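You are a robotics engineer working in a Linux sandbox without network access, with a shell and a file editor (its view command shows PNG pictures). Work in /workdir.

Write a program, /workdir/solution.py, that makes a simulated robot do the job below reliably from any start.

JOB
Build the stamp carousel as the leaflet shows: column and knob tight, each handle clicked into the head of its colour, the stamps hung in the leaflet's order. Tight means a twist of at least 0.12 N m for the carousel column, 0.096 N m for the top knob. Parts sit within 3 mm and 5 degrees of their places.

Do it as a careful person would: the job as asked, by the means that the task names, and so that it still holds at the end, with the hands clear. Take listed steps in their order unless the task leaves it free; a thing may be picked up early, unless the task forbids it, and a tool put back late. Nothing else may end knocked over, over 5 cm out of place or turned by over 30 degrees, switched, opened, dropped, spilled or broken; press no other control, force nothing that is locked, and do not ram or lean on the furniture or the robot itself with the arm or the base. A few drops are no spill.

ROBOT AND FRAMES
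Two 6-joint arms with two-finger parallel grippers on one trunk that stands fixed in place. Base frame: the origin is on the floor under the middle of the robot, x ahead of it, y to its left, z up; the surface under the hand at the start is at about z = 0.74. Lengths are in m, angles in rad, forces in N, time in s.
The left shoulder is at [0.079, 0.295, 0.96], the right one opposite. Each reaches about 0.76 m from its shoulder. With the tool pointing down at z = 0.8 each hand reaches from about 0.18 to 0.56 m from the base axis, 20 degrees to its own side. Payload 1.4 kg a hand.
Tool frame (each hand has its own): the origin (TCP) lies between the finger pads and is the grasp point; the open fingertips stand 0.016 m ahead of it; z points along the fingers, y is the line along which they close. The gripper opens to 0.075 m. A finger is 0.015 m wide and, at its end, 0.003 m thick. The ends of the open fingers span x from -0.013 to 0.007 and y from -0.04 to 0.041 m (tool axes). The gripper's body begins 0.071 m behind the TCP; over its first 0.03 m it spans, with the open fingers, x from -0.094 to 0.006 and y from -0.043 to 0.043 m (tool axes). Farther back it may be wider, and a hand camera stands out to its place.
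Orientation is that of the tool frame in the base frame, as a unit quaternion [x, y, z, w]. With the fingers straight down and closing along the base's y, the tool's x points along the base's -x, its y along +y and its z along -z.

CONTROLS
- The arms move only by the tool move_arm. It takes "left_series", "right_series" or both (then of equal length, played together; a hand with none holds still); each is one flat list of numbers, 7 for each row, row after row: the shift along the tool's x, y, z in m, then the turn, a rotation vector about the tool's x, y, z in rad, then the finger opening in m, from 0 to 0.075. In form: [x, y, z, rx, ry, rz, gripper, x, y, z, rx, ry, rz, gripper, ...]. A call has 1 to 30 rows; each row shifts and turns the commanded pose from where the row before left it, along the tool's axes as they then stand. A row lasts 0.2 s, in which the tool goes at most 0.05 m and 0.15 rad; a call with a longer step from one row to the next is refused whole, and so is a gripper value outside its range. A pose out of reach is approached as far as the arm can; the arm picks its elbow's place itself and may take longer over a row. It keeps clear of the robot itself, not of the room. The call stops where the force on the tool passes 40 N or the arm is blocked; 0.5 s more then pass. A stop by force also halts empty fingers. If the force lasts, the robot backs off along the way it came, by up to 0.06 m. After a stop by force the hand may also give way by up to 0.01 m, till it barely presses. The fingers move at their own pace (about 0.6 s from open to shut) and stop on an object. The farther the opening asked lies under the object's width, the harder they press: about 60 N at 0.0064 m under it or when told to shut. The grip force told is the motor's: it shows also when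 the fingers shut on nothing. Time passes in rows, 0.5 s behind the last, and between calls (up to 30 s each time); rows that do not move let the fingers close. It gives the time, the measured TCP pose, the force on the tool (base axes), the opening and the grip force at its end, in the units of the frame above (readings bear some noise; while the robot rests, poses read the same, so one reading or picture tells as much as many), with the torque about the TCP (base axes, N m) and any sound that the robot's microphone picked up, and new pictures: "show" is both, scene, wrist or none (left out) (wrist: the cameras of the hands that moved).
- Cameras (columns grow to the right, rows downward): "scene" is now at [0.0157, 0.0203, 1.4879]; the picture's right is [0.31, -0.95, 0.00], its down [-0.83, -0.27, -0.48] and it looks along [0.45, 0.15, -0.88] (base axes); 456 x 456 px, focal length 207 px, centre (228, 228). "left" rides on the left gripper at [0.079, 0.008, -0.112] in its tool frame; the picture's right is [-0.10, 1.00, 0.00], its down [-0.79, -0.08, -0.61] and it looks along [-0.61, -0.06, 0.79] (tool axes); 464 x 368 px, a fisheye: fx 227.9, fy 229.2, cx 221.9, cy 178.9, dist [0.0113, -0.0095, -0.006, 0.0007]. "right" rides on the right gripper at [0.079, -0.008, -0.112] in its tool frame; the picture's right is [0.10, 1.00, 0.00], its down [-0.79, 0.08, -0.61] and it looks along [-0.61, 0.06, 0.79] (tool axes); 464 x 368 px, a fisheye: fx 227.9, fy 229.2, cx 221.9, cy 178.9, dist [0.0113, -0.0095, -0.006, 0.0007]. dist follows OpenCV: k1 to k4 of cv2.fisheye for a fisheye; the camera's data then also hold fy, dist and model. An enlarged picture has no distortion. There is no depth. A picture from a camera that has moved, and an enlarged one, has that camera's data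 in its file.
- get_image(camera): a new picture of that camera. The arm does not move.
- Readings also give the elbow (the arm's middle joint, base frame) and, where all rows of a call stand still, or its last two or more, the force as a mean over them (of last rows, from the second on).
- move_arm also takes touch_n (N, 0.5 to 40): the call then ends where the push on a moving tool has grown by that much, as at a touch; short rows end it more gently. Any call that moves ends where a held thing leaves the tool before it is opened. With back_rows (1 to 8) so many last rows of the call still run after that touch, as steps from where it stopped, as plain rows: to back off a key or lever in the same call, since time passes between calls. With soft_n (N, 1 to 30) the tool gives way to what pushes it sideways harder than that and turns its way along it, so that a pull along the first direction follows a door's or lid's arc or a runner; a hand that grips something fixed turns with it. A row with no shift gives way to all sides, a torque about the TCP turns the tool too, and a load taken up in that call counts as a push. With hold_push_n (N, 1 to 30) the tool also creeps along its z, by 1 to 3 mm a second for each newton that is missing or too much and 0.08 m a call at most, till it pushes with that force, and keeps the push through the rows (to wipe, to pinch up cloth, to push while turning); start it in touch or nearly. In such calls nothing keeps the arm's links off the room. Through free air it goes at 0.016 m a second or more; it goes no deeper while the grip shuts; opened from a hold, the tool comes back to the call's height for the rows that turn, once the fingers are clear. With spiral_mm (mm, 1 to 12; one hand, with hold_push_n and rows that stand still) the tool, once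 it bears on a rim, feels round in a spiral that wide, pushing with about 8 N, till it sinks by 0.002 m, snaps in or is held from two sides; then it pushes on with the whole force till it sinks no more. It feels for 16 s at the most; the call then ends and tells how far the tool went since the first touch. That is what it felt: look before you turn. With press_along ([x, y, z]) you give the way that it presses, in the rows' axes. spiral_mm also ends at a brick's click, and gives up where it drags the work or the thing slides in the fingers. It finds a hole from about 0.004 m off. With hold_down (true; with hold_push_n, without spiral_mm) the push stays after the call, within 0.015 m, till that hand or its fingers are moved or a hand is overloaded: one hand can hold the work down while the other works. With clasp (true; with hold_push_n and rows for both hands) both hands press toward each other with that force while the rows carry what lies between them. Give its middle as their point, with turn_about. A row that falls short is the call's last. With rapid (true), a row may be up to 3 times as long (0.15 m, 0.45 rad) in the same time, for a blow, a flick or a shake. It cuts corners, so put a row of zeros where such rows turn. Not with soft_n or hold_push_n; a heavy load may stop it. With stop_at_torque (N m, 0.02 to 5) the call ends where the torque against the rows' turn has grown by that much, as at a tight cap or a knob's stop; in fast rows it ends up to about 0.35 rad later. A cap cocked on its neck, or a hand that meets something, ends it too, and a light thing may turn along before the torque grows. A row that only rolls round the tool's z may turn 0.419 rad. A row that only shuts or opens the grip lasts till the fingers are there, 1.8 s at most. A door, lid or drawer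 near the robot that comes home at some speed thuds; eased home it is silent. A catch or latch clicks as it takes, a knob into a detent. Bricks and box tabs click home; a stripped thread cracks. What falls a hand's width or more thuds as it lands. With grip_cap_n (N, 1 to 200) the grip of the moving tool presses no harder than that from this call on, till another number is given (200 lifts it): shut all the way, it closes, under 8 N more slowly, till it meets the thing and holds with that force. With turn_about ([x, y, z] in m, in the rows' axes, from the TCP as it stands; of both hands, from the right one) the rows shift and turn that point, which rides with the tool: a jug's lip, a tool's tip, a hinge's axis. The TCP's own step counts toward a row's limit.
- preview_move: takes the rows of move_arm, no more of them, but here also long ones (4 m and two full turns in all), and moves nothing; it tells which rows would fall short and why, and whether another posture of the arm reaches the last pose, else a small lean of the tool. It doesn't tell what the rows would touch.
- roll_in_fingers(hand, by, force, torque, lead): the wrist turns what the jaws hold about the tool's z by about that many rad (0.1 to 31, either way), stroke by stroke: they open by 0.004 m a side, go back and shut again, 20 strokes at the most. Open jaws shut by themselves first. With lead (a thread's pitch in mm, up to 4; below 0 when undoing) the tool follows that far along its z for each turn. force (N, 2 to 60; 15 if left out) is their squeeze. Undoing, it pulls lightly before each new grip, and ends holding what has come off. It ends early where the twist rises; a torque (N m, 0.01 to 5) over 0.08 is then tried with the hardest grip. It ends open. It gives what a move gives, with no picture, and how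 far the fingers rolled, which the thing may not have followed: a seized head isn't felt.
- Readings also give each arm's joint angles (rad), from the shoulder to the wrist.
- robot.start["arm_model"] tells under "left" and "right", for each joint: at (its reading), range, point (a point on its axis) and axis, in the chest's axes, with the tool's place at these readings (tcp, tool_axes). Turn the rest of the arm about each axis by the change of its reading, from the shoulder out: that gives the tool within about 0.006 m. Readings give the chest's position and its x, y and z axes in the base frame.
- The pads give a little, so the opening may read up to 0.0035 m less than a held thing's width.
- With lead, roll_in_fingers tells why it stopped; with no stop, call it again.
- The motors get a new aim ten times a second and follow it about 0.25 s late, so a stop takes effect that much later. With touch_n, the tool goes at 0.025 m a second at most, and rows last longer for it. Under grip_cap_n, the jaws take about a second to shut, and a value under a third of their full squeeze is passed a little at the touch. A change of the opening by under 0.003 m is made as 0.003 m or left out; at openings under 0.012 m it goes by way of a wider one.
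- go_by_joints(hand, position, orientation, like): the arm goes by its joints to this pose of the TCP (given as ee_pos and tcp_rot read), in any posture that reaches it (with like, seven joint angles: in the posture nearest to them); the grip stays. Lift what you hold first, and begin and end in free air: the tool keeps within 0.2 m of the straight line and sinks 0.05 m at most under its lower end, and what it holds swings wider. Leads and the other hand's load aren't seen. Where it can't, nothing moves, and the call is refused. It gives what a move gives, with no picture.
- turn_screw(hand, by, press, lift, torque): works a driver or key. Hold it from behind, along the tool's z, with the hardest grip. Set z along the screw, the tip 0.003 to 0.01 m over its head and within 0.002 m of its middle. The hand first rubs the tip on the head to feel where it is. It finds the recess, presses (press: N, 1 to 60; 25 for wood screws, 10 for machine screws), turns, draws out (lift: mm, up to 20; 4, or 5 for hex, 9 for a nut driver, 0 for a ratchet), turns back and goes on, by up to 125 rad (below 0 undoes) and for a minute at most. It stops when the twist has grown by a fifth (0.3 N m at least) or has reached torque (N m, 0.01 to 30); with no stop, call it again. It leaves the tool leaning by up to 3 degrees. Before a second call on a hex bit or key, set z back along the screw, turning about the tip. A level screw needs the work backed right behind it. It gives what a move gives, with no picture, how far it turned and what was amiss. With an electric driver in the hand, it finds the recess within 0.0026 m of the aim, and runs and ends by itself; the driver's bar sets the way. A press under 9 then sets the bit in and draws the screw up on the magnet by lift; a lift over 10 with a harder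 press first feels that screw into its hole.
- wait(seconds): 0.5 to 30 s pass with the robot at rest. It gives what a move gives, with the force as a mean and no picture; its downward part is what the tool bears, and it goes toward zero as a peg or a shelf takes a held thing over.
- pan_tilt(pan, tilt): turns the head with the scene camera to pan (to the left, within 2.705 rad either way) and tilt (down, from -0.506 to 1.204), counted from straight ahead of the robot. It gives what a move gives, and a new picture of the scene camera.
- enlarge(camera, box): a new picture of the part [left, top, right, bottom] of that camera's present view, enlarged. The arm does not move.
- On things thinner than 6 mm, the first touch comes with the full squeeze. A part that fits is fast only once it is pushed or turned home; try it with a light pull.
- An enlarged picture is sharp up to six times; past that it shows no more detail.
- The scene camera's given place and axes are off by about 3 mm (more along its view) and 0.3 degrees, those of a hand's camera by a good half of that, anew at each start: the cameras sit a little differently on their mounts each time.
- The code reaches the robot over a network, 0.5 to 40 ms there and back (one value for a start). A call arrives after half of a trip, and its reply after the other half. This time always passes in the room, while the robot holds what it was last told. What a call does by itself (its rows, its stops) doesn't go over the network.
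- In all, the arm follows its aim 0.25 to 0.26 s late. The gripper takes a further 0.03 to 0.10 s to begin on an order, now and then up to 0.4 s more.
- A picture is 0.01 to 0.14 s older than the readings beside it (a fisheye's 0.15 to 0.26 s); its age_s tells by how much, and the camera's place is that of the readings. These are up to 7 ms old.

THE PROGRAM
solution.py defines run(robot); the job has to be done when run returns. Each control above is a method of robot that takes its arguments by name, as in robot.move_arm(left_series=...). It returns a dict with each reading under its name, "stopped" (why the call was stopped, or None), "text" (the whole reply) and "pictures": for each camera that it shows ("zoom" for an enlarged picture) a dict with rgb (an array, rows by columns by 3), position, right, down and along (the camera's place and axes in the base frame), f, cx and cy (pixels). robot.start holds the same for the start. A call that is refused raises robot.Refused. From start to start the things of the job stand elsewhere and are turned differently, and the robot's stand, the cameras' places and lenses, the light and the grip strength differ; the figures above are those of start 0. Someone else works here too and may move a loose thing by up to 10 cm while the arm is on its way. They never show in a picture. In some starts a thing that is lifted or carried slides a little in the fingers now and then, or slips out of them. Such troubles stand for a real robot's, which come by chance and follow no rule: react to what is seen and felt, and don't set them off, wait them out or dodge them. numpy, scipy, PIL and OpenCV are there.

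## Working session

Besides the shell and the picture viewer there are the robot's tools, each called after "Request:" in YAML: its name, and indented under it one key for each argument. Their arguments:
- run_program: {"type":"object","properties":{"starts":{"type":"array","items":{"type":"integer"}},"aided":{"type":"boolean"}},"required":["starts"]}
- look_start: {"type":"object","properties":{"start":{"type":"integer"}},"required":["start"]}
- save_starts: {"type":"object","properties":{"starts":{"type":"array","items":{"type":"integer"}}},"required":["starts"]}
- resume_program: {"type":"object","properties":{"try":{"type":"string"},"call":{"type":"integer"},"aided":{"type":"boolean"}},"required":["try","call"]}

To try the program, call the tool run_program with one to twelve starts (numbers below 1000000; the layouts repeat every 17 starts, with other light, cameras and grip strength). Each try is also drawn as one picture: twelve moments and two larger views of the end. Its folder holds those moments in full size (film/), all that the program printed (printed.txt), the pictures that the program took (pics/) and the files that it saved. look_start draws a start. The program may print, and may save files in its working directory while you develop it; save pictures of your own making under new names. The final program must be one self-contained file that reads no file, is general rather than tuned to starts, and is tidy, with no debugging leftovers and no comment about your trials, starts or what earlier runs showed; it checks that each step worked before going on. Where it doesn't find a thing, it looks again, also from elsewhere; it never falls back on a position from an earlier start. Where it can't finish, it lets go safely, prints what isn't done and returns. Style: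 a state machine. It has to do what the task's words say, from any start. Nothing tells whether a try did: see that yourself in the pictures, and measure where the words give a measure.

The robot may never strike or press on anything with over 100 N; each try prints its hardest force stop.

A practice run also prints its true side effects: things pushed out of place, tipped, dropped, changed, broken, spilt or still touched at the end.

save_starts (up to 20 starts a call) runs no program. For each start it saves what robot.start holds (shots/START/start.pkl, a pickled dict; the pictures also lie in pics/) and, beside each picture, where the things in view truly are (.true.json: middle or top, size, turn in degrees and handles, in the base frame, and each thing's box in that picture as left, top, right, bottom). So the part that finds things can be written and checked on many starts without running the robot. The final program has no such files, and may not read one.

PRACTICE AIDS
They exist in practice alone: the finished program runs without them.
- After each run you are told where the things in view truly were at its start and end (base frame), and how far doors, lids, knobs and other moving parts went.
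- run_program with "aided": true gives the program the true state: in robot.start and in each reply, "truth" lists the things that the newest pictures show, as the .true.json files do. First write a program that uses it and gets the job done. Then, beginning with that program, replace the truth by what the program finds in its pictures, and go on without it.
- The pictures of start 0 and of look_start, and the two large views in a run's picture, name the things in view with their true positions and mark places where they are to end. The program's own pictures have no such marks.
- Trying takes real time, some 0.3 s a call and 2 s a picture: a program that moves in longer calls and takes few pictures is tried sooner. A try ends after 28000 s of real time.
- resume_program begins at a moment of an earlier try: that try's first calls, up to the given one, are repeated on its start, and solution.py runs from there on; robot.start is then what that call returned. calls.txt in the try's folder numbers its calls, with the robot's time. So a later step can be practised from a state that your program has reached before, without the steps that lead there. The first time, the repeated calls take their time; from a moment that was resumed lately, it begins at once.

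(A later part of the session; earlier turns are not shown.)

```bash
cd /workdir/dev; cat src/00*.py src/10_geometry.py src/15_shapes.py
```

```text
from collections import Counter
from contextlib import contextmanager, suppress
from enum import Enum
from functools import cache, cached_property

import cv2
import numpy as np
from scipy.spatial.transform import Rotation as Rot

TABLE = 0.74
UP = np.array([0.0, 0.0, 1.0])


# ---------------------------------------------------------------- geometry

def norm(v):
    return np.linalg.norm(v, axis=-1)


def unit(v):
    v = np.asarray(v, float)
    return v / np.maximum(norm(v), 1e-12)[..., None]


def flat(v):
    return np.asarray(v, float) * [1, 1, 0]


def bearing(angle):
    return np.stack([np.cos(angle), np.sin(angle), 0 * np.asarray(angle, float)], -1)


def rot(v):
    return Rot.from_rotvec(v).as_matrix()


def rotvec(R):
    return Rot.from_matrix(R).as_rotvec()


def pose(R=np.eye(3), p=(0, 0, 0)):
    R, p = np.asarray(R), np.asarray(p)
    T = np.zeros(np.broadcast_shapes(R.shape[:-2], p.shape[:-1]) + (4, 4))
    T[..., :3, :3], T[..., :3, 3], T[..., 3, 3] = R, p, 1
    return T


def inv(T):
    R = np.swapaxes(T[..., :3, :3], -1, -2)
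    return pose(R, -(R @ T[..., :3, 3:])[..., 0])


def carry(T, P):
    return np.asarray(P) @ T[:3, :3].T + T[:3, 3]


def shifted(T, by):
    return pose(p=by) @ T


def moved(T, twist, about):
    """T after a shift (twist[:3]) and a turn (twist[3:]) about a point."""
    R = rot(twist[3:])
    return pose(R, about + twist[:3] - R @ about) @ T


def turned(T, turn, about):
    return moved(T, np.r_[0, 0, 0, turn], about)


def swing(a, b):
    """The least turn that takes direction a to direction b."""
    axis = np.cross(a, b)
    return unit(axis) * np.arctan2(norm(axis), a @ b)


def best_first(entries):
    return sorted([entry for entry in entries if entry[0] > -np.inf], key=lambda entry: -entry[0])


def beside(P, a, b):
    """How far points are from the stretch between a and b, seen from above."""
    P, way = flat(P - a), flat(b - a)
    return norm(P - np.clip(P @ way / max(way @ way, 1e-9), 0, 1)[..., None] * way)


def slant(T):
    return np.arccos(np.clip(T[2, 2], -1, 1))


def slide(A, B, about=(0, 0, 0), step=0.01):
    """Poses from A to B, with a point (in their own frame) on a straight line."""
    turn = rotvec(B[:3, :3] @ A[:3, :3].T)
    p, q = carry(A, about), carry(B, about)
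    count = int(max(norm(q - p) / step, norm(turn) / (8 * step))) + 1
    return np.array([moved(A, np.r_[q - p, turn] * t, p) for t in np.arange(1, count + 1) / count])


# ---------------------------------------------------------------- kinematics

SHOULDER = {'left': np.array([0.06, 0.3, 0.96]), 'right': np.array([0.06, -0.3, 0.96])}
UPPER, FORE, FORE_BEND = 0.264, np.hypot(0.245, 0.06), np.arctan2(0.06, 0.245)
WRIST, HAND = 0.074, np.array([0.044, 0.0, 0.1663])
LOWEST = np.array([-2.5, -1.536, 0.42, -1.536, -1.536, -2.059])
HIGHEST = np.array([2.5, 2.059, 3.054, 1.536, 1.536, 2.059])


def chain(side, a):
    """Tool pose, and a point and the axis of each joint, for joint angles of shape (..., 6)."""
    a = np.asarray(a, float)
    out, across = bearing(a[..., 0]), bearing(a[..., 0] + np.pi / 2)
    a2, a3, a4, a5, a6 = (a[..., j, None] for j in range(1, 6))

    def ray(angle):
        return np.sin(angle) * out + np.cos(angle) * UP

    shoulder = SHOULDER[side] + 0.02 * out
    elbow = shoulder + UPPER * ray(a2)
    wrist = elbow + FORE * ray(a2 + a3 - FORE_BEND)
    u, k = ray(a2 + a3 + a4), ray(a2 + a3 + a4 - np.pi / 2)
    centre = wrist + WRIST * u
    z = np.cos(a5) * u + np.sin(a5) * across
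    x = -np.cos(a6) * k - np.sin(a6) * (np.cos(a5) * across - np.sin(a5) * u)
    R = np.stack([x, np.cross(z, x), z], -1)
    points = np.stack([SHOULDER[side] + 0 * out, shoulder, elbow, wrist, centre, centre], -2)
    return pose(R, centre + R @ HAND), points, np.stack([UP + 0 * out, across, across, across, k, -z], -2)


def jacobian(side, a, point=None):
    T, points, axes = chain(side, a)
    return np.vstack([np.cross(axes, (T[:3, 3] if point is None else point) - points).T, axes.T])


def inverse_chain(side, T):
    """Elbow-up joint angles for tool poses of shape (..., 4, 4); NaN where out of reach."""
    x, z = T[..., :3, 0], T[..., :3, 2]
    d = T[..., :3, 3] - T[..., :3, :3] @ HAND - SHOULDER[side]
    a1 = np.arctan2(d[..., 1], d[..., 0])
    out, across = bearing(a1), bearing(a1 + np.pi / 2)
    a5 = np.arcsin(np.clip((z * across).sum(-1), -1, 1))
    pitch = np.arctan2((z * out).sum(-1), z[..., 2]) % (2 * np.pi)
    s, c = np.sin(pitch), np.cos(pitch)
    r, h = (d * out).sum(-1) - 0.02 - WRIST * s, d[..., 2] - WRIST * c
    cosine = (r * r + h * h - UPPER ** 2 - FORE ** 2) / (2 * UPPER * FORE)
    bend = np.arccos(np.where(np.abs(cosine) <= 1, cosine, np.nan))
    a2 = np.arctan2(r, h) - np.arctan2(FORE * np.sin(bend), UPPER + FORE * cosine)
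    xo, xa, xu = (x * out).sum(-1), (x * across).sum(-1), x[..., 2]
    a6 = np.arctan2(np.sin(a5) * (s * xo + c * xu) - np.cos(a5) * xa, c * xo - s * xu)
    return np.stack([a1, a2, bend + FORE_BEND, pitch - a2 - bend - FORE_BEND, a5, a6], -1)


def gravity_load(side, a):
    """Rough torque of the arm's own weight at each joint."""
    T, p, axes = chain(side, a)
    centres = np.array([(p[1] + p[2]) / 2, (p[2] + p[3]) / 2, (p[3] + p[4]) / 2, p[4], carry(T, [-0.04, 0, -0.08])])
    beyond = np.array([1.3, 1.0, 0.45, 0.35, 0.7]) * 9.81 * (np.arange(1, 6) >= np.arange(6)[:, None])
    return (np.cross(beyond @ centres - beyond.sum(1)[:, None] * p, -UP) * axes).sum(1)


def read_joints(side, reply):
    """Motor angles, sharpened by the finer readings of the tool and the elbow."""
    s, q = (1 if side == 'right' else -1), reply[side + '_joint angles']
    q = np.array([s * q[0], q[1], q[3], q[4], s * (np.pi / 2 - q[5]), -s * q[6]])
    T, points, axes = chain(side, q)
    J, elbow = jacobian(side, q), np.zeros((3, 6))
    elbow[:, :2] = np.cross(axes[:2], points[2] - points[:2]).T
    turn = rotvec(Rot.from_quat(reply[side + '_tcp_rot']).as_matrix() @ T[:3, :3].T)
    A = np.vstack([7 * J[:3], J[3:], 7 * elbow, np.eye(6)])
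    b = np.r_[7 * (reply[side + '_ee_pos'] - T[:3, 3]), turn, 7 * (reply[side + '_elbow'] - points[2]), np.zeros(6)]
    return q + np.linalg.lstsq(A, b, rcond=None)[0]


def camera_mount(side):
    s = 1 if side == 'left' else -1
    right, along = unit([-0.0975 * s, 0.9952, 0]), np.array([-0.6094, -0.0597 * s, 0.7906])
    along = unit(along - right * (right @ along))
    return pose(np.column_stack([right, np.cross(along, right), along]), [0.079, 0.0077 * s, -0.1127])


def tool_axes(heading, lean=0.0):
    """Tool pointing down, its camera on the side away from the heading, its tip leaning to the heading."""
    heading, lean = np.broadcast_arrays(np.asarray(heading, float), np.asarray(lean, float))
    y = bearing(heading + np.pi / 2)
    z = np.sin(lean)[..., None] * bearing(heading) - np.cos(lean)[..., None] * UP
    return np.stack([np.cross(y, z), y, z], -1)


# Slices through a finger: z, x of its front and back edge, y of its inner and outer face.
FINGER = np.array([(16, 4, -6, 0, 2.5), (5, 5, -12, 0, 4.5), (-10, 5, -21, 0, 8), (-33, 6, -49, 1, 19),
                   (-50, 6, -84, 2, 27), (-62, 6, -97, 2, 29)]) / 1000


def hand_blocks(opening):
    """The hand as convex blocks of corner points, in the tool frame."""
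    blocks = [np.array([(x, y, z) for x in (0.006, -0.097) for y in (-0.055, 0.055) for z in (-0.06, -0.085)])]
    for s in (1, -1):
        rings = [[(x, s * (opening / 2 + y), z) for x in (x0, x1) for y in (y0, y1)] for z, x0, x1, y0, y1 in FINGER]
        blocks += [np.array(a + b) for a, b in zip(rings, rings[1:])]
    return blocks


# ---------------------------------------------------------------- shapes of the parts

def strokes(lines, step):
    """Points and tangents along straight lines given by their ends."""
    P, D = [np.zeros((0, 3))], [np.zeros((0, 3))]
    for a, b in np.asarray(lines, float):
        count = int(np.clip(norm(b - a) / step, 0, 40))
        P.append(a + (b - a) * ((np.arange(count) + 0.5) / max(count, 1))[:, None])
        D.append(np.tile(unit(b - a), (count, 1)))
    return np.vstack(P), np.vstack(D)


class Round:
    """A solid of revolution about z. Its outline runs from bottom to top; all sizes are given in mm.

    rims are the mouths of holes (facing up or down) and steps, bulb is the height of its thickest place, tilts are the ways it can rest."""

    CELL, ROOM = 0.0005, 0.04

    def __init__(self, outline, rims=(), bulb=0, tilts=(0,)):
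        self.outline = np.array(outline, float) / 1000
        self.rims = np.array(rims, float).reshape(-1, 3) / [1000, 1000, 1]
        self.bulb, self.tilts = bulb / 1000 * UP, np.radians(tilts)
        self.length, self.radius = self.outline[-1, 1], self.outline[:, 0].max()
        self.middle, self.size = UP * self.length / 2, np.hypot(self.radius, self.length / 2)
        self.ends = np.array([0 * UP, self.length * UP])
        step = np.diff(self.outline, axis=0)
        self.sides, self.normals = norm(step), unit(np.c_[step[:, 1], -step[:, 0]])
        self.levels = self.outline[:, 1] + np.arange(len(self.outline)) * 1e-9
        cells = np.stack(np.meshgrid(np.arange(0, self.radius + self.ROOM, self.CELL),
                                     np.arange(-self.ROOM, self.length + self.ROOM, self.CELL), indexing='ij'), -1)
        off = cells[:, :, None] - self.outline[:-1]
        off -= step * np.clip((off * step).sum(-1) / self.sides ** 2, 0, 1)[..., None]
        self.field = norm(off).min(-1) * np.where(cells[..., 0] < self.radius_at(cells[..., 1]), -1, 1)

    def radius_at(self, z):
        return np.interp(z, self.levels, self.outline[:, 0], left=-1, right=-1)

    def distance(self, P):
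        cell = np.stack([np.hypot(P[..., 0], P[..., 1]), P[..., 2] + self.ROOM], -1) / self.CELL
        kept = np.clip(cell, 0, np.array(self.field.shape) - 1)
        index = kept.round().astype(int)
        return self.field[index[..., 0], index[..., 1]] + norm(cell - kept) * self.CELL * 0.8

    def resting(self, tilt, yaw, floor=TABLE):
        """Its pose at rest with the bulb over the origin; yaw is the way that its bottom end points."""
        T = pose(rot(UP * yaw) @ rot([0, -tilt, 0]))
        return shifted(T, UP * (floor - self.lowest(T)) - flat(carry(T, self.bulb)))

    def lowest(self, T):
        r, z = self.outline.T
        return T[2, 3] + np.min(z * T[2, 2] - r * np.hypot(T[2, 0], T[2, 1]))

    def blocks(self):
        """Convex blocks of corner points that make up the solid."""
        ring = bearing(np.linspace(0, 2 * np.pi, 32, endpoint=False))
        rings = [r * ring + z * UP for r, z in self.outline[1:-1]]
        return [np.vstack(pair) for pair in zip(rings, rings[1:])]

    @cached_property
    def skin(self):
        step = 0.012
        P = strokes([(r0 * bearing(0) + z0 * UP, r1 * bearing(0) + z1 * UP)
                     for (r0, z0), (r1, z1) in zip(self.outline, self.outline[1:])], step)[0][:, ::2]
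        return np.vstack([r * bearing(np.linspace(0, 2 * np.pi, int(4 + 3 * r / step) * 2, endpoint=False)) + z * UP
                          for r, z in np.vstack([P, self.outline[1:-1]])])

    def hides(self, P, eye, margin=0.0):
        """Whether the solid lies between the eye and each point (own frame)."""
        way = unit(eye - P)
        nearest = ((self.middle - P) * way).sum(1)
        lo, hi = np.maximum(nearest - self.size, 0.0008), nearest + self.size
        tried = (hi > lo) & (norm(P + nearest[:, None] * way - self.middle) < self.size + margin)
        t = lo[tried, None] + (hi - lo)[tried, None] * np.linspace(0, 1, 64) ** 1.5
        Q = P[tried, None] + t[..., None] * way[tried, None]
        tried[tried] = (np.hypot(Q[..., 0], Q[..., 1]) < self.radius_at(Q[..., 2]) + margin).any(1)
        return tried

    def edges(self, eye, step):
        """Points and tangents of the edges seen from the eye (own frame); the solid lies to their right."""
        P, D = [], []
        er, ea = np.hypot(eye[0], eye[1]), np.arctan2(eye[1], eye[0])

        def circle(r):
            return ea + np.linspace(0, 2 * np.pi, int(np.clip(2 * np.pi * r / step, 12, 140)), endpoint=False)

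        def add(r, z, a, out, upright=False):
            P.append(np.c_[r * np.cos(a), r * np.sin(a), z + 0 * a])
            along = out[0] * UP - out[1] * bearing(a) if upright else bearing(a + np.pi / 2)
            D.append(along * np.sign((np.cross(along, out[0] * bearing(a) + out[1] * UP) * (eye - P[-1])).sum(1))[:, None])

        for i, (r, z) in enumerate(self.outline[1:-1], 1):
            n0, n1 = self.normals[i - 1], self.normals[i]
            a = circle(r)
            w0, w1 = ((n[0] * (er * np.cos(a - ea) - r) + n[1] * (eye[2] - z)) * side / norm(eye)
                      for n, side in zip((n0, n1), self.sides[i - 1:]))
            if n0[0] * n1[1] - n0[1] * n1[0] > 0:
                add(r, z, a[(w0 * w1 < 0) | (np.minimum(w0, w1) > step) & (n0 @ n1 < 0.35)], n0 + n1)
        for i, n in enumerate(self.normals):
            (r0, z0), (r1, z1) = self.outline[i:i + 2]
            c = (r0 - n[1] * (eye[2] - z0) / n[0]) / max(er, 1e-9) if n[0] > 0.05 else 2
            count = int(self.sides[i] / step * np.hypot(er, 1e-9) / norm(eye))
            if abs(c) < 1 and count:
                t = (np.arange(count) + 0.5) / count
                for side in (1, -1):
                    add(r0 + t * (r1 - r0), z0 + t * (z1 - z0), ea + side * np.arccos(c) + 0 * t, n, True)
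        for r, z, facing in self.rims:
            if not facing or (eye[2] - z) * facing > 0.15 * er:
                add(r, z, circle(r), (-1, 0) if facing else (0, 1))
        P, D = np.vstack(P), np.vstack(D)
        seen = ~self.hides(P, eye, -0.0001)
        return P[seen], D[seen]


class Wheel(Round):
    """The disc with its hub and its six slots, the first of them along x."""

    SLOT = np.array([(79.5, -9.5, 0), (76, -6.2, 0), (52, -6.2, 0), (52, 6.2, 0), (76, 6.2, 0), (79.5, 9.5, 0)]) / 1000
    THICK = 0.004

    def edges(self, eye, step):
        P, D = super().edges(eye, step)
        keep = (np.hypot(P[:, 0], P[:, 1]) < 0.07) | (np.cos(6 * np.arctan2(P[:, 1], P[:, 0])) < 0.7)
        lines = []
        for k in range(6):
            corners = self.SLOT @ rot(UP * k * np.pi / 3).T
            for a, b in zip(corners, corners[1:]):
                faces = np.cross(b - a, UP) @ (eye - a) > 0
                lines.append(np.array([a, b]) + UP * self.THICK * (faces != (eye[2] > 0)))
        Q, E = strokes(lines, step)
        seen = ~self.hides(Q + UP * 0.005, eye)
        return np.vstack([P[keep], Q[seen]]), np.vstack([D[keep], E[seen]])


class Slab:
    """A box centred over its origin, with ellipses (x, y and half axes) marked on its top; sizes in mm."""

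    def __init__(self, size, marks):
        self.half, self.marks = np.array(size) / 2000, np.array(marks) / 1000
        self.middle, self.size = self.half * UP, norm(self.half)
        self.bulb, self.ends = self.middle, np.array([-self.half, self.half])

    def distance(self, P):
        out = np.abs(P - self.middle) - self.half
        return norm(np.maximum(out, 0)) + np.minimum(out.max(-1), 0)

    def blocks(self):
        return [self.middle + self.half * [(x, y, z) for x in (1, -1) for y in (1, -1) for z in (1, -1)]]

    def hides(self, P, eye, margin=0.0):
        t = (self.middle + np.array([self.half, -self.half])[:, None] - P) / (unit(eye - P) + 1e-12)
        return t.max(0).min(1) > np.maximum(t.min(0).max(1), 0.0008)

    def edges(self, eye, step):
        lines, seen = [], eye - self.middle
        for along in range(3):
            i, j = (along + 1) % 3, (along + 2) % 3
            for si, sj in ((1, 1), (1, -1), (-1, 1), (-1, -1)):
                wi = (si * seen[i] - self.half[i]) / norm(seen) * 2 * self.half[j]
                wj = (sj * seen[j] - self.half[j]) / norm(seen) * 2 * self.half[i]
                if wi * wj < 0 or min(wi, wj) > step:
                    corner = np.zeros((2, 3))
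                    corner[:, i], corner[:, j], corner[:, along] = si, sj, (1, -1)
                    lines.append(self.middle + self.half * corner)
        P, D = strokes(lines, step)
        for x, y, a, b in self.marks if seen[2] > 0 else ():
            t = np.linspace(0, 2 * np.pi, int(np.clip(6 * a / step, 8, 40)), endpoint=False)
            P = np.vstack([P, bearing(t) * [a, b, 0] + [x, y, 2 * self.half[2]]])
            D = np.vstack([D, unit(bearing(t + np.pi / 2) * [a, b, 0])])
        return P, D


HEAD = Round([(0, 0), (14, 0), (14, 1.5), (15, 1.5), (15, 23.7), (0, 23.7)], [(4.5, 23.7, 1)], 12, (0, 180, 90))
HANDLE = Round([(0, 0), (2.6, 0), (3.8, 1.4), (3.8, 10), (8.7, 10), (8.7, 13.8), (4.9, 13.8), (4.9, 40), (10.7, 40),
                (13, 46), (13, 57.5), (8.2, 62), (0, 64.8)], (), 51.5, (83.1,))
STAMP = Round([(0, 0), (14, 0), (14, 1.5), (15, 1.5), (15, 23.7), (8.7, 23.7), (8.7, 27.5), (4.9, 27.5), (4.9, 53.7), (10.7, 53.7),
               (13, 59.7), (13, 71.2), (8.2, 75.7), (0, 78.5)], (), 65.2, (0, 91.5))
COLUMN = Round([(0, 0), (15, 0), (15, 14), (9, 20), (9, 95), (5, 95), (5, 129.3), (4.4, 130), (2.7, 130), (2.7, 141),
                (1.9, 142), (0, 142)], [(4.5, 0, -1), (15, 14, 0), (9, 20, 0), (9, 95, 0)], 60, (0, 94.2))
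KNOB = Round([(0, 0), (9.6, 0), (9.6, 14), (14, 14), (14.7, 15.2), (14.7, 26.3), (12.7, 28), (0, 28)], (), 18, (0, 180, 90))
COLLAR = Round([(0, 0), (11.9, 0), (11.9, 11), (0, 11)], [(5.5, 11, 1), (5.5, 0, -1)], 5.5, (0, 90))
FOOT = Round([(0, 0), (55.5, 0), (55.5, 11.7), (54.8, 12.7), (53, 13.3), (14, 22), (3.9, 22), (3.9, 32), (3, 34), (0, 34)])
WHEEL = Wheel([(0, 0), (80, 0), (80, 4), (14, 4), (14, 24), (0, 24)], [(5.5, 24, 1)])
CAROUSEL = Round([(0, 0), (56, 0), (56, 67), (75, 67), (81, 117), (73, 147), (15, 158), (0, 158)])
BLOCK = Slab((110, 180, 16), [(x, y, 4.5, 4.5) for x in (31, -31) for y in (65, 0, -65)])
LEAFLET = Slab((300, 422, 2), [(68, 164, 22, 36), (-106, -119.5, 34, 34)])
LEAFLET_LEAN = 0.534cat: 'src/00*.py': No such file or directory
```

```bash
cd /workdir/dev; cat src/20_vision.py src/25_finding.py
```

```text
# ---------------------------------------------------------------- seeing

GAMMA = 1.5


class View:
    """A picture with its camera; T is the camera's pose (x right, y down, z along)."""

    CONTRAST = np.float32([[0.58, 1.1, 0.6], [0.58, -1.1, 0.6], [0.58, 0, -1.2]]) / GAMMA

    def __init__(self, picture, T=None):
        self.rgb = picture['rgb']
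        axes = np.column_stack([picture['right'], picture['down'], picture['along']])
        self.told = pose(Rot.from_matrix(axes).as_matrix(), picture['position'])
        self.T = self.told if T is None else T
        self.f = np.array([picture['f'], picture.get('fy', picture['f'])])
        self.c = np.array([picture['cx'], picture['cy']]) - 0.5
        self.dist = picture['dist'] if picture.get('model') == 'fisheye' else None
        self.size = np.array(self.rgb.shape[1::-1])
        self.light = cv2.GaussianBlur((self.rgb.astype(np.float32) + 25) ** GAMMA, (0, 0), 0.8)
        self.blind = np.zeros(self.rgb.shape[:2], bool)

    def project(self, P):
        d = (np.asarray(P) - self.T[:3, 3]) @ self.T[:3, :3]
        if self.dist is None:
            return self.c + self.f * d[..., :2] / np.maximum(d[..., 2:], 1e-4)
        r = np.linalg.norm(d[..., :2], axis=-1, keepdims=True) + 1e-12
        t = np.arctan2(r, d[..., 2:])
        return self.c + self.f * d[..., :2] / r * t * np.polyval([*self.dist[::-1], 1], np.minimum(t, 1.5) ** 2)

    def ray(self, uv):
        m = (np.asarray(uv, float) - self.c) / self.f
        if self.dist is None:
            d = np.concatenate([m, np.ones_like(m[..., :1])], -1)
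        else:
            t = r = np.linalg.norm(m, axis=-1, keepdims=True) + 1e-12
            for _ in range(5):
                t = r / np.polyval([*self.dist[::-1], 1], t * t)
            d = np.concatenate([m / r * np.sin(t), np.cos(t)], -1)
        return d / np.linalg.norm(d, axis=-1, keepdims=True) @ self.T[:3, :3].T

    def at_height(self, uv, z):
        d = self.ray(uv)
        return self.T[:3, 3] + d * ((z - self.T[2, 3]) / d[..., 2:])

    def shows(self, uv, border=2):
        ok = np.all((uv >= border) & (uv < self.size - 1 - border), axis=-1)
        ij = np.clip(np.nan_to_num(uv), 0, self.size - 1).round().astype(int)
        return ok & ~self.blind[ij[..., 1], ij[..., 0]]

    def cover(self, blocks, T):
        """The pixels that convex blocks cover, as a window of the picture and a mask in it."""
        if self.dist is not None:
            blocks = [np.concatenate([(b[:, None] * t + b * (1 - t)).reshape(-1, 3) for t in (0.5, 0.25)])
                      if len(b) == 8 else b for b in blocks]
        corners = [np.clip(self.project(carry(T, block)), -3000, 3000) for block in blocks]
        low = np.clip(np.vstack(corners).min(0) - 8, 0, self.size - 1).astype(int)
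        high = np.clip(np.vstack(corners).max(0) + 9, low + 1, self.size).astype(int)
        mask = np.zeros((high - low)[::-1], np.uint8)
        for uv in corners:
            cv2.fillConvexPoly(mask, cv2.convexHull((16 * (uv - low)).astype(np.int32)), 1, shift=4)
        return np.s_[low[1]:high[1], low[0]:high[0]], mask

    def mask(self, blocks, T, rim=2):
        window, mask = self.cover(blocks, T)
        self.blind[window] |= grown(mask, rim)

    def mask_hand(self, tool, opening):
        self.mask(hand_blocks(opening), tool, int(1.5 + 0.008 * self.f[0]))
        if self.dist is not None:
            self.blind[int(self.c[1] + 0.45 * self.f[1]):] = True

    def sample(self, uv):
        uv = uv.astype(np.float32)
        return cv2.remap(self.light, uv[..., 0], uv[..., 1], cv2.INTER_LINEAR, borderMode=cv2.BORDER_REPLICATE)

    @cached_property
    def hsv(self):
        return cv2.cvtColor(cv2.GaussianBlur((self.rgb / self.grey).astype(np.float32), (0, 0), 1), cv2.COLOR_RGB2HSV)

    @cached_property
    def slopes(self):
        """For twelve directions, how much of an edge runs across each, and how much the light rises along it."""
        tones = np.log(self.light) @ self.CONTRAST
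        gx, gy = cv2.Sobel(tones, -1, 1, 0) / 8, cv2.Sobel(tones, -1, 0, 1) / 8
        xx, xy, yy = (gx * gx).sum(2), (gx * gy).sum(2), (gy * gy).sum(2)
        angle, size = 0.5 * np.arctan2(2 * xy, xx - yy), np.sqrt(xx + yy)
        size = np.maximum(size - cv2.GaussianBlur(size, (0, 0), 1.5), 0)
        size = size / (size + 0.006) * ~self.blind
        maps = []
        for way in np.arange(12, dtype=np.float32) * np.pi / 12:
            edge = size * np.cos(2 * (angle - way)).clip(-0.5, 1) ** 3
            rise = edge.clip(0) * np.sign(gx[..., 0] * np.cos(way) + gy[..., 0] * np.sin(way))
            maps.append([cv2.GaussianBlur(layer, (0, 0), 1.1) for layer in (edge, rise)])
        return np.array(maps)

    def matches(self, uv, normal, low, high):
        """How well edge points match at every second shift from low to high."""
        total = np.zeros(((high - low) // 2 + 1)[::-1], np.float32)
        for corner, way in zip(uv.round().astype(int) + low, ways(normal) % 12):
            skip = np.maximum(0, (1 - corner) // 2)
            u, v = corner + 2 * skip
            target = total[skip[1]:, skip[0]:]
            edge = self.slopes[way, 0, v:v + 2 * target.shape[0]:2, u:u + 2 * target.shape[1]:2]
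            target[:edge.shape[0], :edge.shape[1]] += edge
        return total / max(len(uv), 1)

    def match(self, shape, T, shifts, others=()):
        """How well the shape's edges match at each shift in space.

        The shiny column is known best by its steps and by the shade along its sides."""
        P, uv, normal = contour(self, shape, T, others, 3.0)
        u, v = np.clip(self.project(P + shifts[:, None]).round().astype(int), 0, self.size - 1).transpose(2, 0, 1)
        way = ways(normal)
        edge = self.slopes[way % 12, 0, v, u]
        if shape is not COLUMN:
            return edge.sum(1) / max(len(P), 20)
        step = np.abs(normal @ unit(np.subtract(*self.project(carry(T, [0.1 * UP, 0 * UP]))))) > 0.5
        side = edge + np.where(way < 12, -0.35, 0.35) * self.slopes[way % 12, 1, v, u]
        return (2 * edge[:, step].sum(1) / max(step.sum(), 20) + side[:, ~step].sum(1) / max((~step).sum(), 20)) / 3

    def agreement(self, shape, T, others=()):
        """The share of the shape's edge points at which the picture has an edge that runs the same way."""
        _, uv, normal = contour(self, shape, T, others, 3.0)
        if not len(uv):
            return 0.0
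        offset, strength = find_edges(self, uv, normal, 2)
        at, aside = uv + offset[:, None] * normal, np.c_[normal[:, 1], -normal[:, 0]]
        cross = norm(np.diff(np.log(self.sample(np.stack([at - aside, at + aside], 1))), axis=1) @ self.CONTRAST)[:, 0] / 2
        good = np.clip((strength - 2 * cross) / 0.012, 0, 1) * np.exp(-0.5 * (offset / 1.2) ** 2)
        return good.sum() / max(len(uv), 12)


def ways(normal):
    return np.round(np.arctan2(normal[:, 1], normal[:, 0]) / np.pi * 12).astype(int) % 24


def grown(mask, by):
    return cv2.dilate(mask.astype(np.uint8), cv2.getStructuringElement(cv2.MORPH_ELLIPSE, (2 * by + 1,) * 2)) > 0


def peaks(values, apart, count):
    """The pixels of the highest values that lie apart, with these values."""
    values, found = values.copy(), []
    for _ in range(count):
        _, best, _, at = cv2.minMaxLoc(values)
        found.append((np.array(at), best))
        cv2.circle(values, at, apart, -1, -1)
    return found


def contour(view, shape, T, others=(), spacing=4.0):
    """The shape's visible edge points in space, their pixels and their normals in the picture."""
    eye = carry(inv(T), view.T[:3, 3])
    P, D = shape.edges(eye, spacing * norm(eye) / view.f[0])
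    P, D = carry(T, P), D @ T[:3, :3].T
    keep = view.shows(view.project(P))
    for other, To in others:
        if To is not T and keep.any():
            back = inv(To)
            keep[keep] = ~other.hides(carry(back, P[keep]), carry(back, view.T[:3, 3]), 0.0005)
    P, uv = P[keep], view.project(P[keep])
    along = unit(view.project(P + 1e-4 * D[keep]) - uv)
    return P, uv, np.c_[along[:, 1], -along[:, 0]]


def contours(view, items, others=(), spacing=4.0):
    found = [contour(view, shape, T, [*others, *items], spacing) for shape, T in items]
    return [np.concatenate(x) for x in zip(*found)]


def search(views, shape, T, reach, turns=(0,), others=(), step=0.0012):
    """The best match of the shape's edges among level shifts and turns of T, and its pose."""
    span = np.arange(-int(reach / step), int(reach / step) + 1) * step
    shifts = np.stack(np.meshgrid(span, span, [0]), -1).reshape(-1, 3)
    found = []
    for turn in turns if np.sin(slant(T)) > 0.1 or type(shape) is not Round else (0,):
        tried = turned(T, UP * turn, carry(T, shape.bulb))
        match = np.mean([view.match(shape, tried, shifts, others) for view in views], 0)
        found.append((match.max(), shifted(tried, shifts[match.argmax()])))
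    return max(found, key=lambda entry: entry[0])


def find_edges(view, uv, normal, reach):
    """How far along its normal each point lies from the best edge, and that edge's strength."""
    s = np.arange(-reach - 2, reach + 2.01, 0.5)
    line = uv[:, None] + s[None, :, None] * normal[:, None]
    aside = np.c_[normal[:, 1], -normal[:, 0]][:, None]
    light = sum(view.sample(line + k * aside) for k in (-1.2, 0, 1.2))
    tones = light / light.mean(1, keepdims=True) @ view.CONTRAST
    slope = np.linalg.norm(tones[:, 4:] - tones[:, :-4], axis=2) / 2
    s = s[2:-2]
    slope *= view.shows(line[:, 2:-2], 1)
    mid = slope[:, 1:-1]
    peak = (mid >= slope[:, :-2]) & (mid > slope[:, 2:])
    merit = peak * np.sqrt(mid) * np.exp(-0.5 * (s[1:-1] / (0.8 * reach)) ** 2)
    k, rows = merit.argmax(1) + 1, np.arange(len(uv))
    a, b, c = slope[rows, k - 1], slope[rows, k], slope[rows, k + 1]
    return s[k] + 0.25 * np.clip((c - a) / np.maximum(2 * b - a - c, 1e-9), -1, 1), b * (merit.max(1) > 0)


def edge_rows(view, P, uv, normal, about, reach):
    """Weighted least-squares rows that tie a twist of the points to the edges found."""
    offset, strength = find_edges(view, uv, normal, reach)
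    g = np.stack([np.einsum('ij,ij->i', view.project(P + 1e-5 * e) - uv, normal) / 1e-5 for e in np.eye(3)], 1)
    return np.c_[g, np.cross(P - about, g)], offset, np.clip((strength - 0.008) / 0.04, 0, 1)


def solve_robust(J, offset, weight, info, pull, scale):
    x = np.zeros(J.shape[1])
    for k in range(5):
        w = weight / (1 + ((offset - J @ x) / (scale * (2.5, 1.5, 1, 1, 1)[k])) ** 2) ** 2 / (3 * scale) ** 2
        H = J.T @ (w[:, None] * J)
        x = np.linalg.solve(H + info, J.T @ (w * offset) + info @ pull)
    return x, H


def fit(views, items, about, sigma, others=(), reaches=(8, 5, 3, 2), frame=np.eye(3)):
    """The rigid motion, with spread sigma about a point, that lays the items' edges on the pictures'.

    Also gives the share of edge points that were found, and how firmly they fix the motion."""
    M = np.eye(4)
    B = np.kron(np.eye(2), frame)
    info = B @ np.diag(1 / np.square(sigma)) @ B.T
    support, H = 0.0, np.zeros((6, 6))
    for reach in reaches:
        centre = carry(M, about)
        seen = [(view, contours(view, [(shape, M @ T) for shape, T in items], others)) for view in views]
        rows = [edge_rows(view, *edges, centre, reach) for view, edges in seen if len(edges[0])]
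        if not rows:
            return M, 0.0, H
        J, offset, weight = (np.concatenate(x) for x in zip(*rows))
        x, H = solve_robust(J, offset, weight, info, -np.r_[centre - about, rotvec(M[:3, :3])], max(0.6, reach / 4))
        M = moved(M, x, centre)
        support = np.sum((weight > 0.15) & (np.abs(offset - J @ x) < 1.2)) / max(len(J), 12)
    return M, support, H


def locate(view, items, others, reach):
    """How well and how firmly the things in a picture fix its camera's pose, and that pose.

    The given pose may be off by reach pixels; by a few only if that is 0."""
    def turn_to(roll):
        view.T = given @ pose(rot(UP * roll))
        _, uv, normal = contours(view, items, others)
        near = np.array([reach, reach])
        spot, match = peaks(view.matches(uv, normal, -near, near), 1, 1)[0]
        if not len(uv):
            return 0.0, given
        return match, turned(view.T, swing(view.ray(uv.mean(0) + 2 * spot - near), view.ray(uv.mean(0))), view.T[:3, 3])

    given, found = view.T, []
    starts = best_first([turn_to(roll) for roll in np.linspace(-0.12, 0.12, 9)])[:3] if reach else [(1, given)]
    for _, view.T in starts:
        sigma = np.repeat([0.015, 0.05] if reach else [0.002, 0.008], 3)
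        M, support, H = fit([view], items, view.T[:3, 3], sigma, others, (12, 10, 8, 5, 3, 2, 2) if reach else (5, 3, 2, 2))
        found.append((support, 9 * H, inv(M) @ view.T))
    view.T = given
    return best_first(found)[0]
# ---------------------------------------------------------------- finding the parts

ORDER = ('red', 'orange', 'yellow', 'green', 'blue', 'purple')
SMALL = 0.045

# The ranges of hue, saturation and brightness, all against the grey of the table.
PAINT = {'red': (-14, 9, 0.35, 1, 0, 9), 'orange': (10, 26, 0.48, 1, 0, 9), 'yellow': (36, 62, 0.45, 1, 0, 9),
         'green': (105, 165, 0.28, 1, 0, 9), 'blue': (205, 230, 0.42, 1, 0, 9), 'purple': (240, 290, 0.26, 1, 0, 9),
         'brass': (33, 56, 0.4, 1, 0, 9), 'wood': (23, 38, 0.22, 0.53, 0, 9), 'black': (-60, 300, 0, 0.35, 0, 0.56),
         'grey': (-60, 300, 0, 0.35, 0, 0.9), 'steel': (-60, 300, 0, 0.3, 0.5, 9), 'paper': (-60, 300, 0, 1, 0, 9)}


class Part:
    """A thing on the table: its pose (None while unknown), and whether it belongs to the carousel yet."""

    def __init__(self, name, shape, colour, T=None):
        self.name, self.shape, self.colour = name, shape, colour
        self.T, self.built, self.misses = T, shape is FOOT, []

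    @property
    def item(self):
        return self.shape, self.T

    @property
    def place(self):
        return carry(self.T, self.shape.bulb)

    def trust(self, T):
        """Less than 1 for a pose at which the hand's camera has looked for the part in vain."""
        return 0.7 ** sum(apart(self.shape, T, missed) < 0.005 for missed in self.misses)


def apart(shape, A, B):
    """How far a part is in one pose from where it is in another."""
    return norm(carry(A, shape.ends) - carry(B, shape.ends)).max()


class Plan(View):
    """Pictures from one place joined into one that looks straight down."""

    PIXEL, NEAR, FAR = 0.001, np.array([0.1, -0.52]), np.array([0.98, 0.64])

    def __init__(self, views):
        eye = views[0].T[:3, 3]
        height, width = ((self.FAR - self.NEAR) / self.PIXEL).round().astype(int)
        cy, cx = (self.FAR - eye[:2]) / self.PIXEL
        picture = dict(right=(0, -1, 0), down=(-1, 0, 0), along=(0, 0, -1), position=eye, cx=cx, cy=cy,
                       f=(eye[2] - TABLE - 0.012) / self.PIXEL, rgb=np.zeros((8, 8, 3)))
        super().__init__(picture)
        P = self.at_height(np.stack(np.meshgrid(np.arange(0, width, 4), np.arange(0, height, 4)), -1) + 1.5, TABLE)
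        total = np.zeros((height, width, 4), np.float32)
        for view in views:
            uv = cv2.resize(view.project(P).clip(-999, 999).astype(np.float32), (width, height))
            inside = np.pad(~view.blind[1:-1, 1:-1], 1).astype(np.uint8)
            share = (cv2.distanceTransform(inside, cv2.DIST_L1, 3) * (view.f[0] / views[0].f[0]) ** 3)[..., None]
            total += cv2.remap(np.dstack([view.rgb * share, share]).astype(np.float32), uv, None, cv2.INTER_LINEAR)
        super().__init__({**picture, 'rgb': total[..., :3] / (total[..., 3:] + 1e-6)})
        self.blind = grown(total[..., 3] < 0.5, 3)
        (u0, v0), (u1, v1) = self.project([(0.58, 0.35, TABLE), (0.3, -0.25, TABLE)]).astype(int)
        self.grey = np.median(self.rgb[v0:v1, u0:u1][~self.blind[v0:v1, u0:u1]][::7], 0)
        self.taken = self.blind.copy()

    def claim(self, shape, T):
        window, mask = self.cover(shape.blocks(), T)
        self.taken[window] |= grown(mask, 1) & (shape is not BLOCK)
        self.slopes[(..., *window)] *= 1 - 0.8 * grown(mask, 2)

    def put(self, shape, T, uv):
        """T shifted level till the shape's bulb shows at a pixel."""
        bulb = carry(T, shape.bulb)
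        return shifted(T, self.at_height(uv, bulb[2]) - bulb)

    def filling(self, mask, shape, T):
        """How much of the shape's cover the mask fills, and how much of the mask spills round it."""
        window, cover = self.cover(shape.blocks(), T)
        area = max(cover.sum(), 1)
        return (mask[window] & cover).sum() / area, (mask[window] & grown(cover, 4) & (cover == 0)).sum() / area

    def by_colour(self, shape, poses, mask):
        """Likely poses of a small part, from the blobs of its colour."""
        _, labels, stats, _ = cv2.connectedComponentsWithStats(grown(~grown(~mask, 5), 5).astype(np.uint8))
        blobs = (labels > 0) & (stats[:, cv2.CC_STAT_AREA] < 5000)[labels]
        depth = cv2.GaussianBlur(cv2.distanceTransform(blobs.astype(np.uint8), cv2.DIST_L2, 5), (0, 0), 2)
        spots = [uv for uv, size in peaks(depth, 20, 20) if size > 0.45 * shape.radius / self.PIXEL]
        tried = [self.put(shape, T, uv) for uv in spots for T in poses]
        found = [search([self], shape, T, 0.008, step=0.002) for T in tried if self.filling(mask, shape, T)[0] > 0.45]
        return [((match + np.subtract(*self.filling(mask, shape, T)) / 2) * usual(shape, T), T) for match, T in found]

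    def by_edges(self, shape, poses, mask, others):
        """Likely poses of a large part, from edges that match its own on all its sides."""
        inner = np.pad(mask[60:-60, 80:-80], [(60, 60), (80, 80)])
        found, share = [], cv2.blur(inner.astype(np.float32), (31, 31))[::2, ::2] ** 2
        if shape is COLUMN:
            spots = self.project([T[:3, 3] for other, T in others if other is not LEAFLET]).astype(np.int32)
            away = cv2.distanceTransform(cv2.fillConvexPoly(np.ones_like(mask, np.uint8), cv2.convexHull(spots), 0), cv2.DIST_L2, 3)
            share /= 1 + (away[::2, ::2] * self.PIXEL / 0.12) ** 4
        for T in poses:
            _, uv, normal = contour(self, shape, T, spacing=5)
            at = self.project(carry(T, shape.bulb)).round().astype(int)
            long, wide = np.linalg.svd(uv - uv.mean(0), full_matrices=False)[2]
            side = np.where(np.abs(normal @ long) > 0.6, 0, np.sign((uv - uv.mean(0)) @ wide))
            match = np.prod([self.matches(uv[side == k], normal[side == k], -at, self.size - 1 - at).clip(0.01)
                             for k in (-1, 0, 1)], 0) ** (1 / 3) * share
            found += [(merit, self.put(shape, T, 2 * spot)) for spot, merit in peaks(match, 12, 3)]
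        return found

    def paint_of(self, part):
        mask = painted(self.hsv, part.colour) & ~self.taken
        if part.shape.size < SMALL and part.colour != 'black':
            mask = ~grown(~grown(mask, 6), 6) & ~self.taken
        return mask

    def judge(self, shape, T, others, mask):
        """How well (0 to 1) the picture bears out a pose near T, and that pose."""
        small = shape.size < SMALL
        match, T = search([self], shape, T, 0.004 if small else 0.013, np.linspace(-0.06, 0.06, 7) * (1 + small), others)
        if shape is not COLUMN:
            sigma = [0.01, 0.01, 1e-5, 1e-4, 1e-4, 0.2]
            T = fit([self], [(shape, T)], carry(T, shape.bulb), sigma, others, (3, 2, 2))[0] @ T
            match = (self.agreement(shape, T, others) + 2 * match) / 4
        fill, spill = self.filling(mask, shape, T)
        return 2 * match * min(1, (fill - small * spill) / 0.8), T

    def stacked(self, shape, T, others):
        """T, raised along the line of sight where it would lie inside one of the large parts."""
        large = [item for item in others if item[0] in (BLOCK, WHEEL, FOOT) and item[1][2, 3] < TABLE + 0.01]
        for up in np.arange(0, 0.03, 0.002) if large and shape in (HEAD, HANDLE, STAMP, KNOB, COLLAR) else ():
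            sight = self.T[:3, 3] - carry(T, shape.bulb)
            raised = shifted(T, sight * up / sight[2])
            if min(other.distance(carry(inv(To) @ raised, shape.skin)).min() for other, To in large) > (-0.001 if up else -0.005):
                return raised
        return T

    def find(self, part, others, likely=()):
        """Of the poses at rest and the likely ones, the one that the picture bears out best, after its merit."""
        shape, mask = part.shape, self.paint_of(part)
        if shape.size < SMALL:
            found = self.by_colour(shape, rests(shape), mask)
        else:
            found = self.by_edges(shape, rests(shape), mask, others)
        poses = [self.stacked(shape, T, others) for _, T in best_first(found)[:24 if shape is COLUMN else 6]]
        found = [self.judge(shape, T, others, mask) for T in poses]
        found = [(merit * usual(shape, T), T) for merit, T in found]
        found += [self.judge(shape, T, others, mask) for T in likely if self.filling(mask, shape, T)[0] > 0.45]
        return best_first([(0.0, None)] + [(merit * part.trust(T), T) for merit, T in found])[0]

    def shows_bulb(self, part, T):
        """Whether the part's colour shows where its bulb would be."""
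        u, v = self.project(carry(T, part.shape.bulb)).round().astype(int)
        return painted(self.hsv[v - 9:v + 10, u - 9:u + 10], part.colour).sum() > 120

    def hidden(self, part, others):
        """The share of the part's edges that is out of sight."""
        return 1 - len(contour(self, *part.item, others)[0]) / max(len(contour(self, *part.item)[0]), 1)


def usual(shape, T):
    """Less than 1 for a way of resting that the part seldom has."""
    odd = shape in (HEAD, KNOB, COLLAR) and slant(T) > 0.3 or shape is COLUMN and slant(T) < 0.3
    return 0.8 if odd or isinstance(shape, Round) and shape.lowest(T) > TABLE + 0.001 else 1.0


def rests(shape):
    """The ways that a part may be at rest, each somewhere in the middle of the table."""
    middle = np.array([0.45, 0.1, 0])
    if shape is LEAFLET:
        lean = pose(rot([0, LEAFLET_LEAN - np.pi / 2, 0]), TABLE * UP) @ pose(p=[shape.half[0], 0, 0])
        return [pose(rot(UP * yaw), (x, 0.2, 0)) @ lean for yaw in np.linspace(-0.15, 0.15, 7) for x in (0.58, 0.65)]
    if shape is BLOCK or shape is WHEEL:
        yaws = np.linspace(-0.4, 0.4, 17) if shape is BLOCK else np.arange(12) * np.pi / 36
        return [pose(rot(UP * yaw), middle + TABLE * UP) for yaw in yaws]
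    count = {COLUMN: 72, KNOB: 12, COLLAR: 8}.get(shape, 30)
    poses = [shape.resting(tilt, yaw) for tilt in shape.tilts
             for yaw in np.arange(count if np.sin(tilt) > 0.1 else 1) * 2 * np.pi / count]
    return [shifted(T, middle) for T in poses]
```

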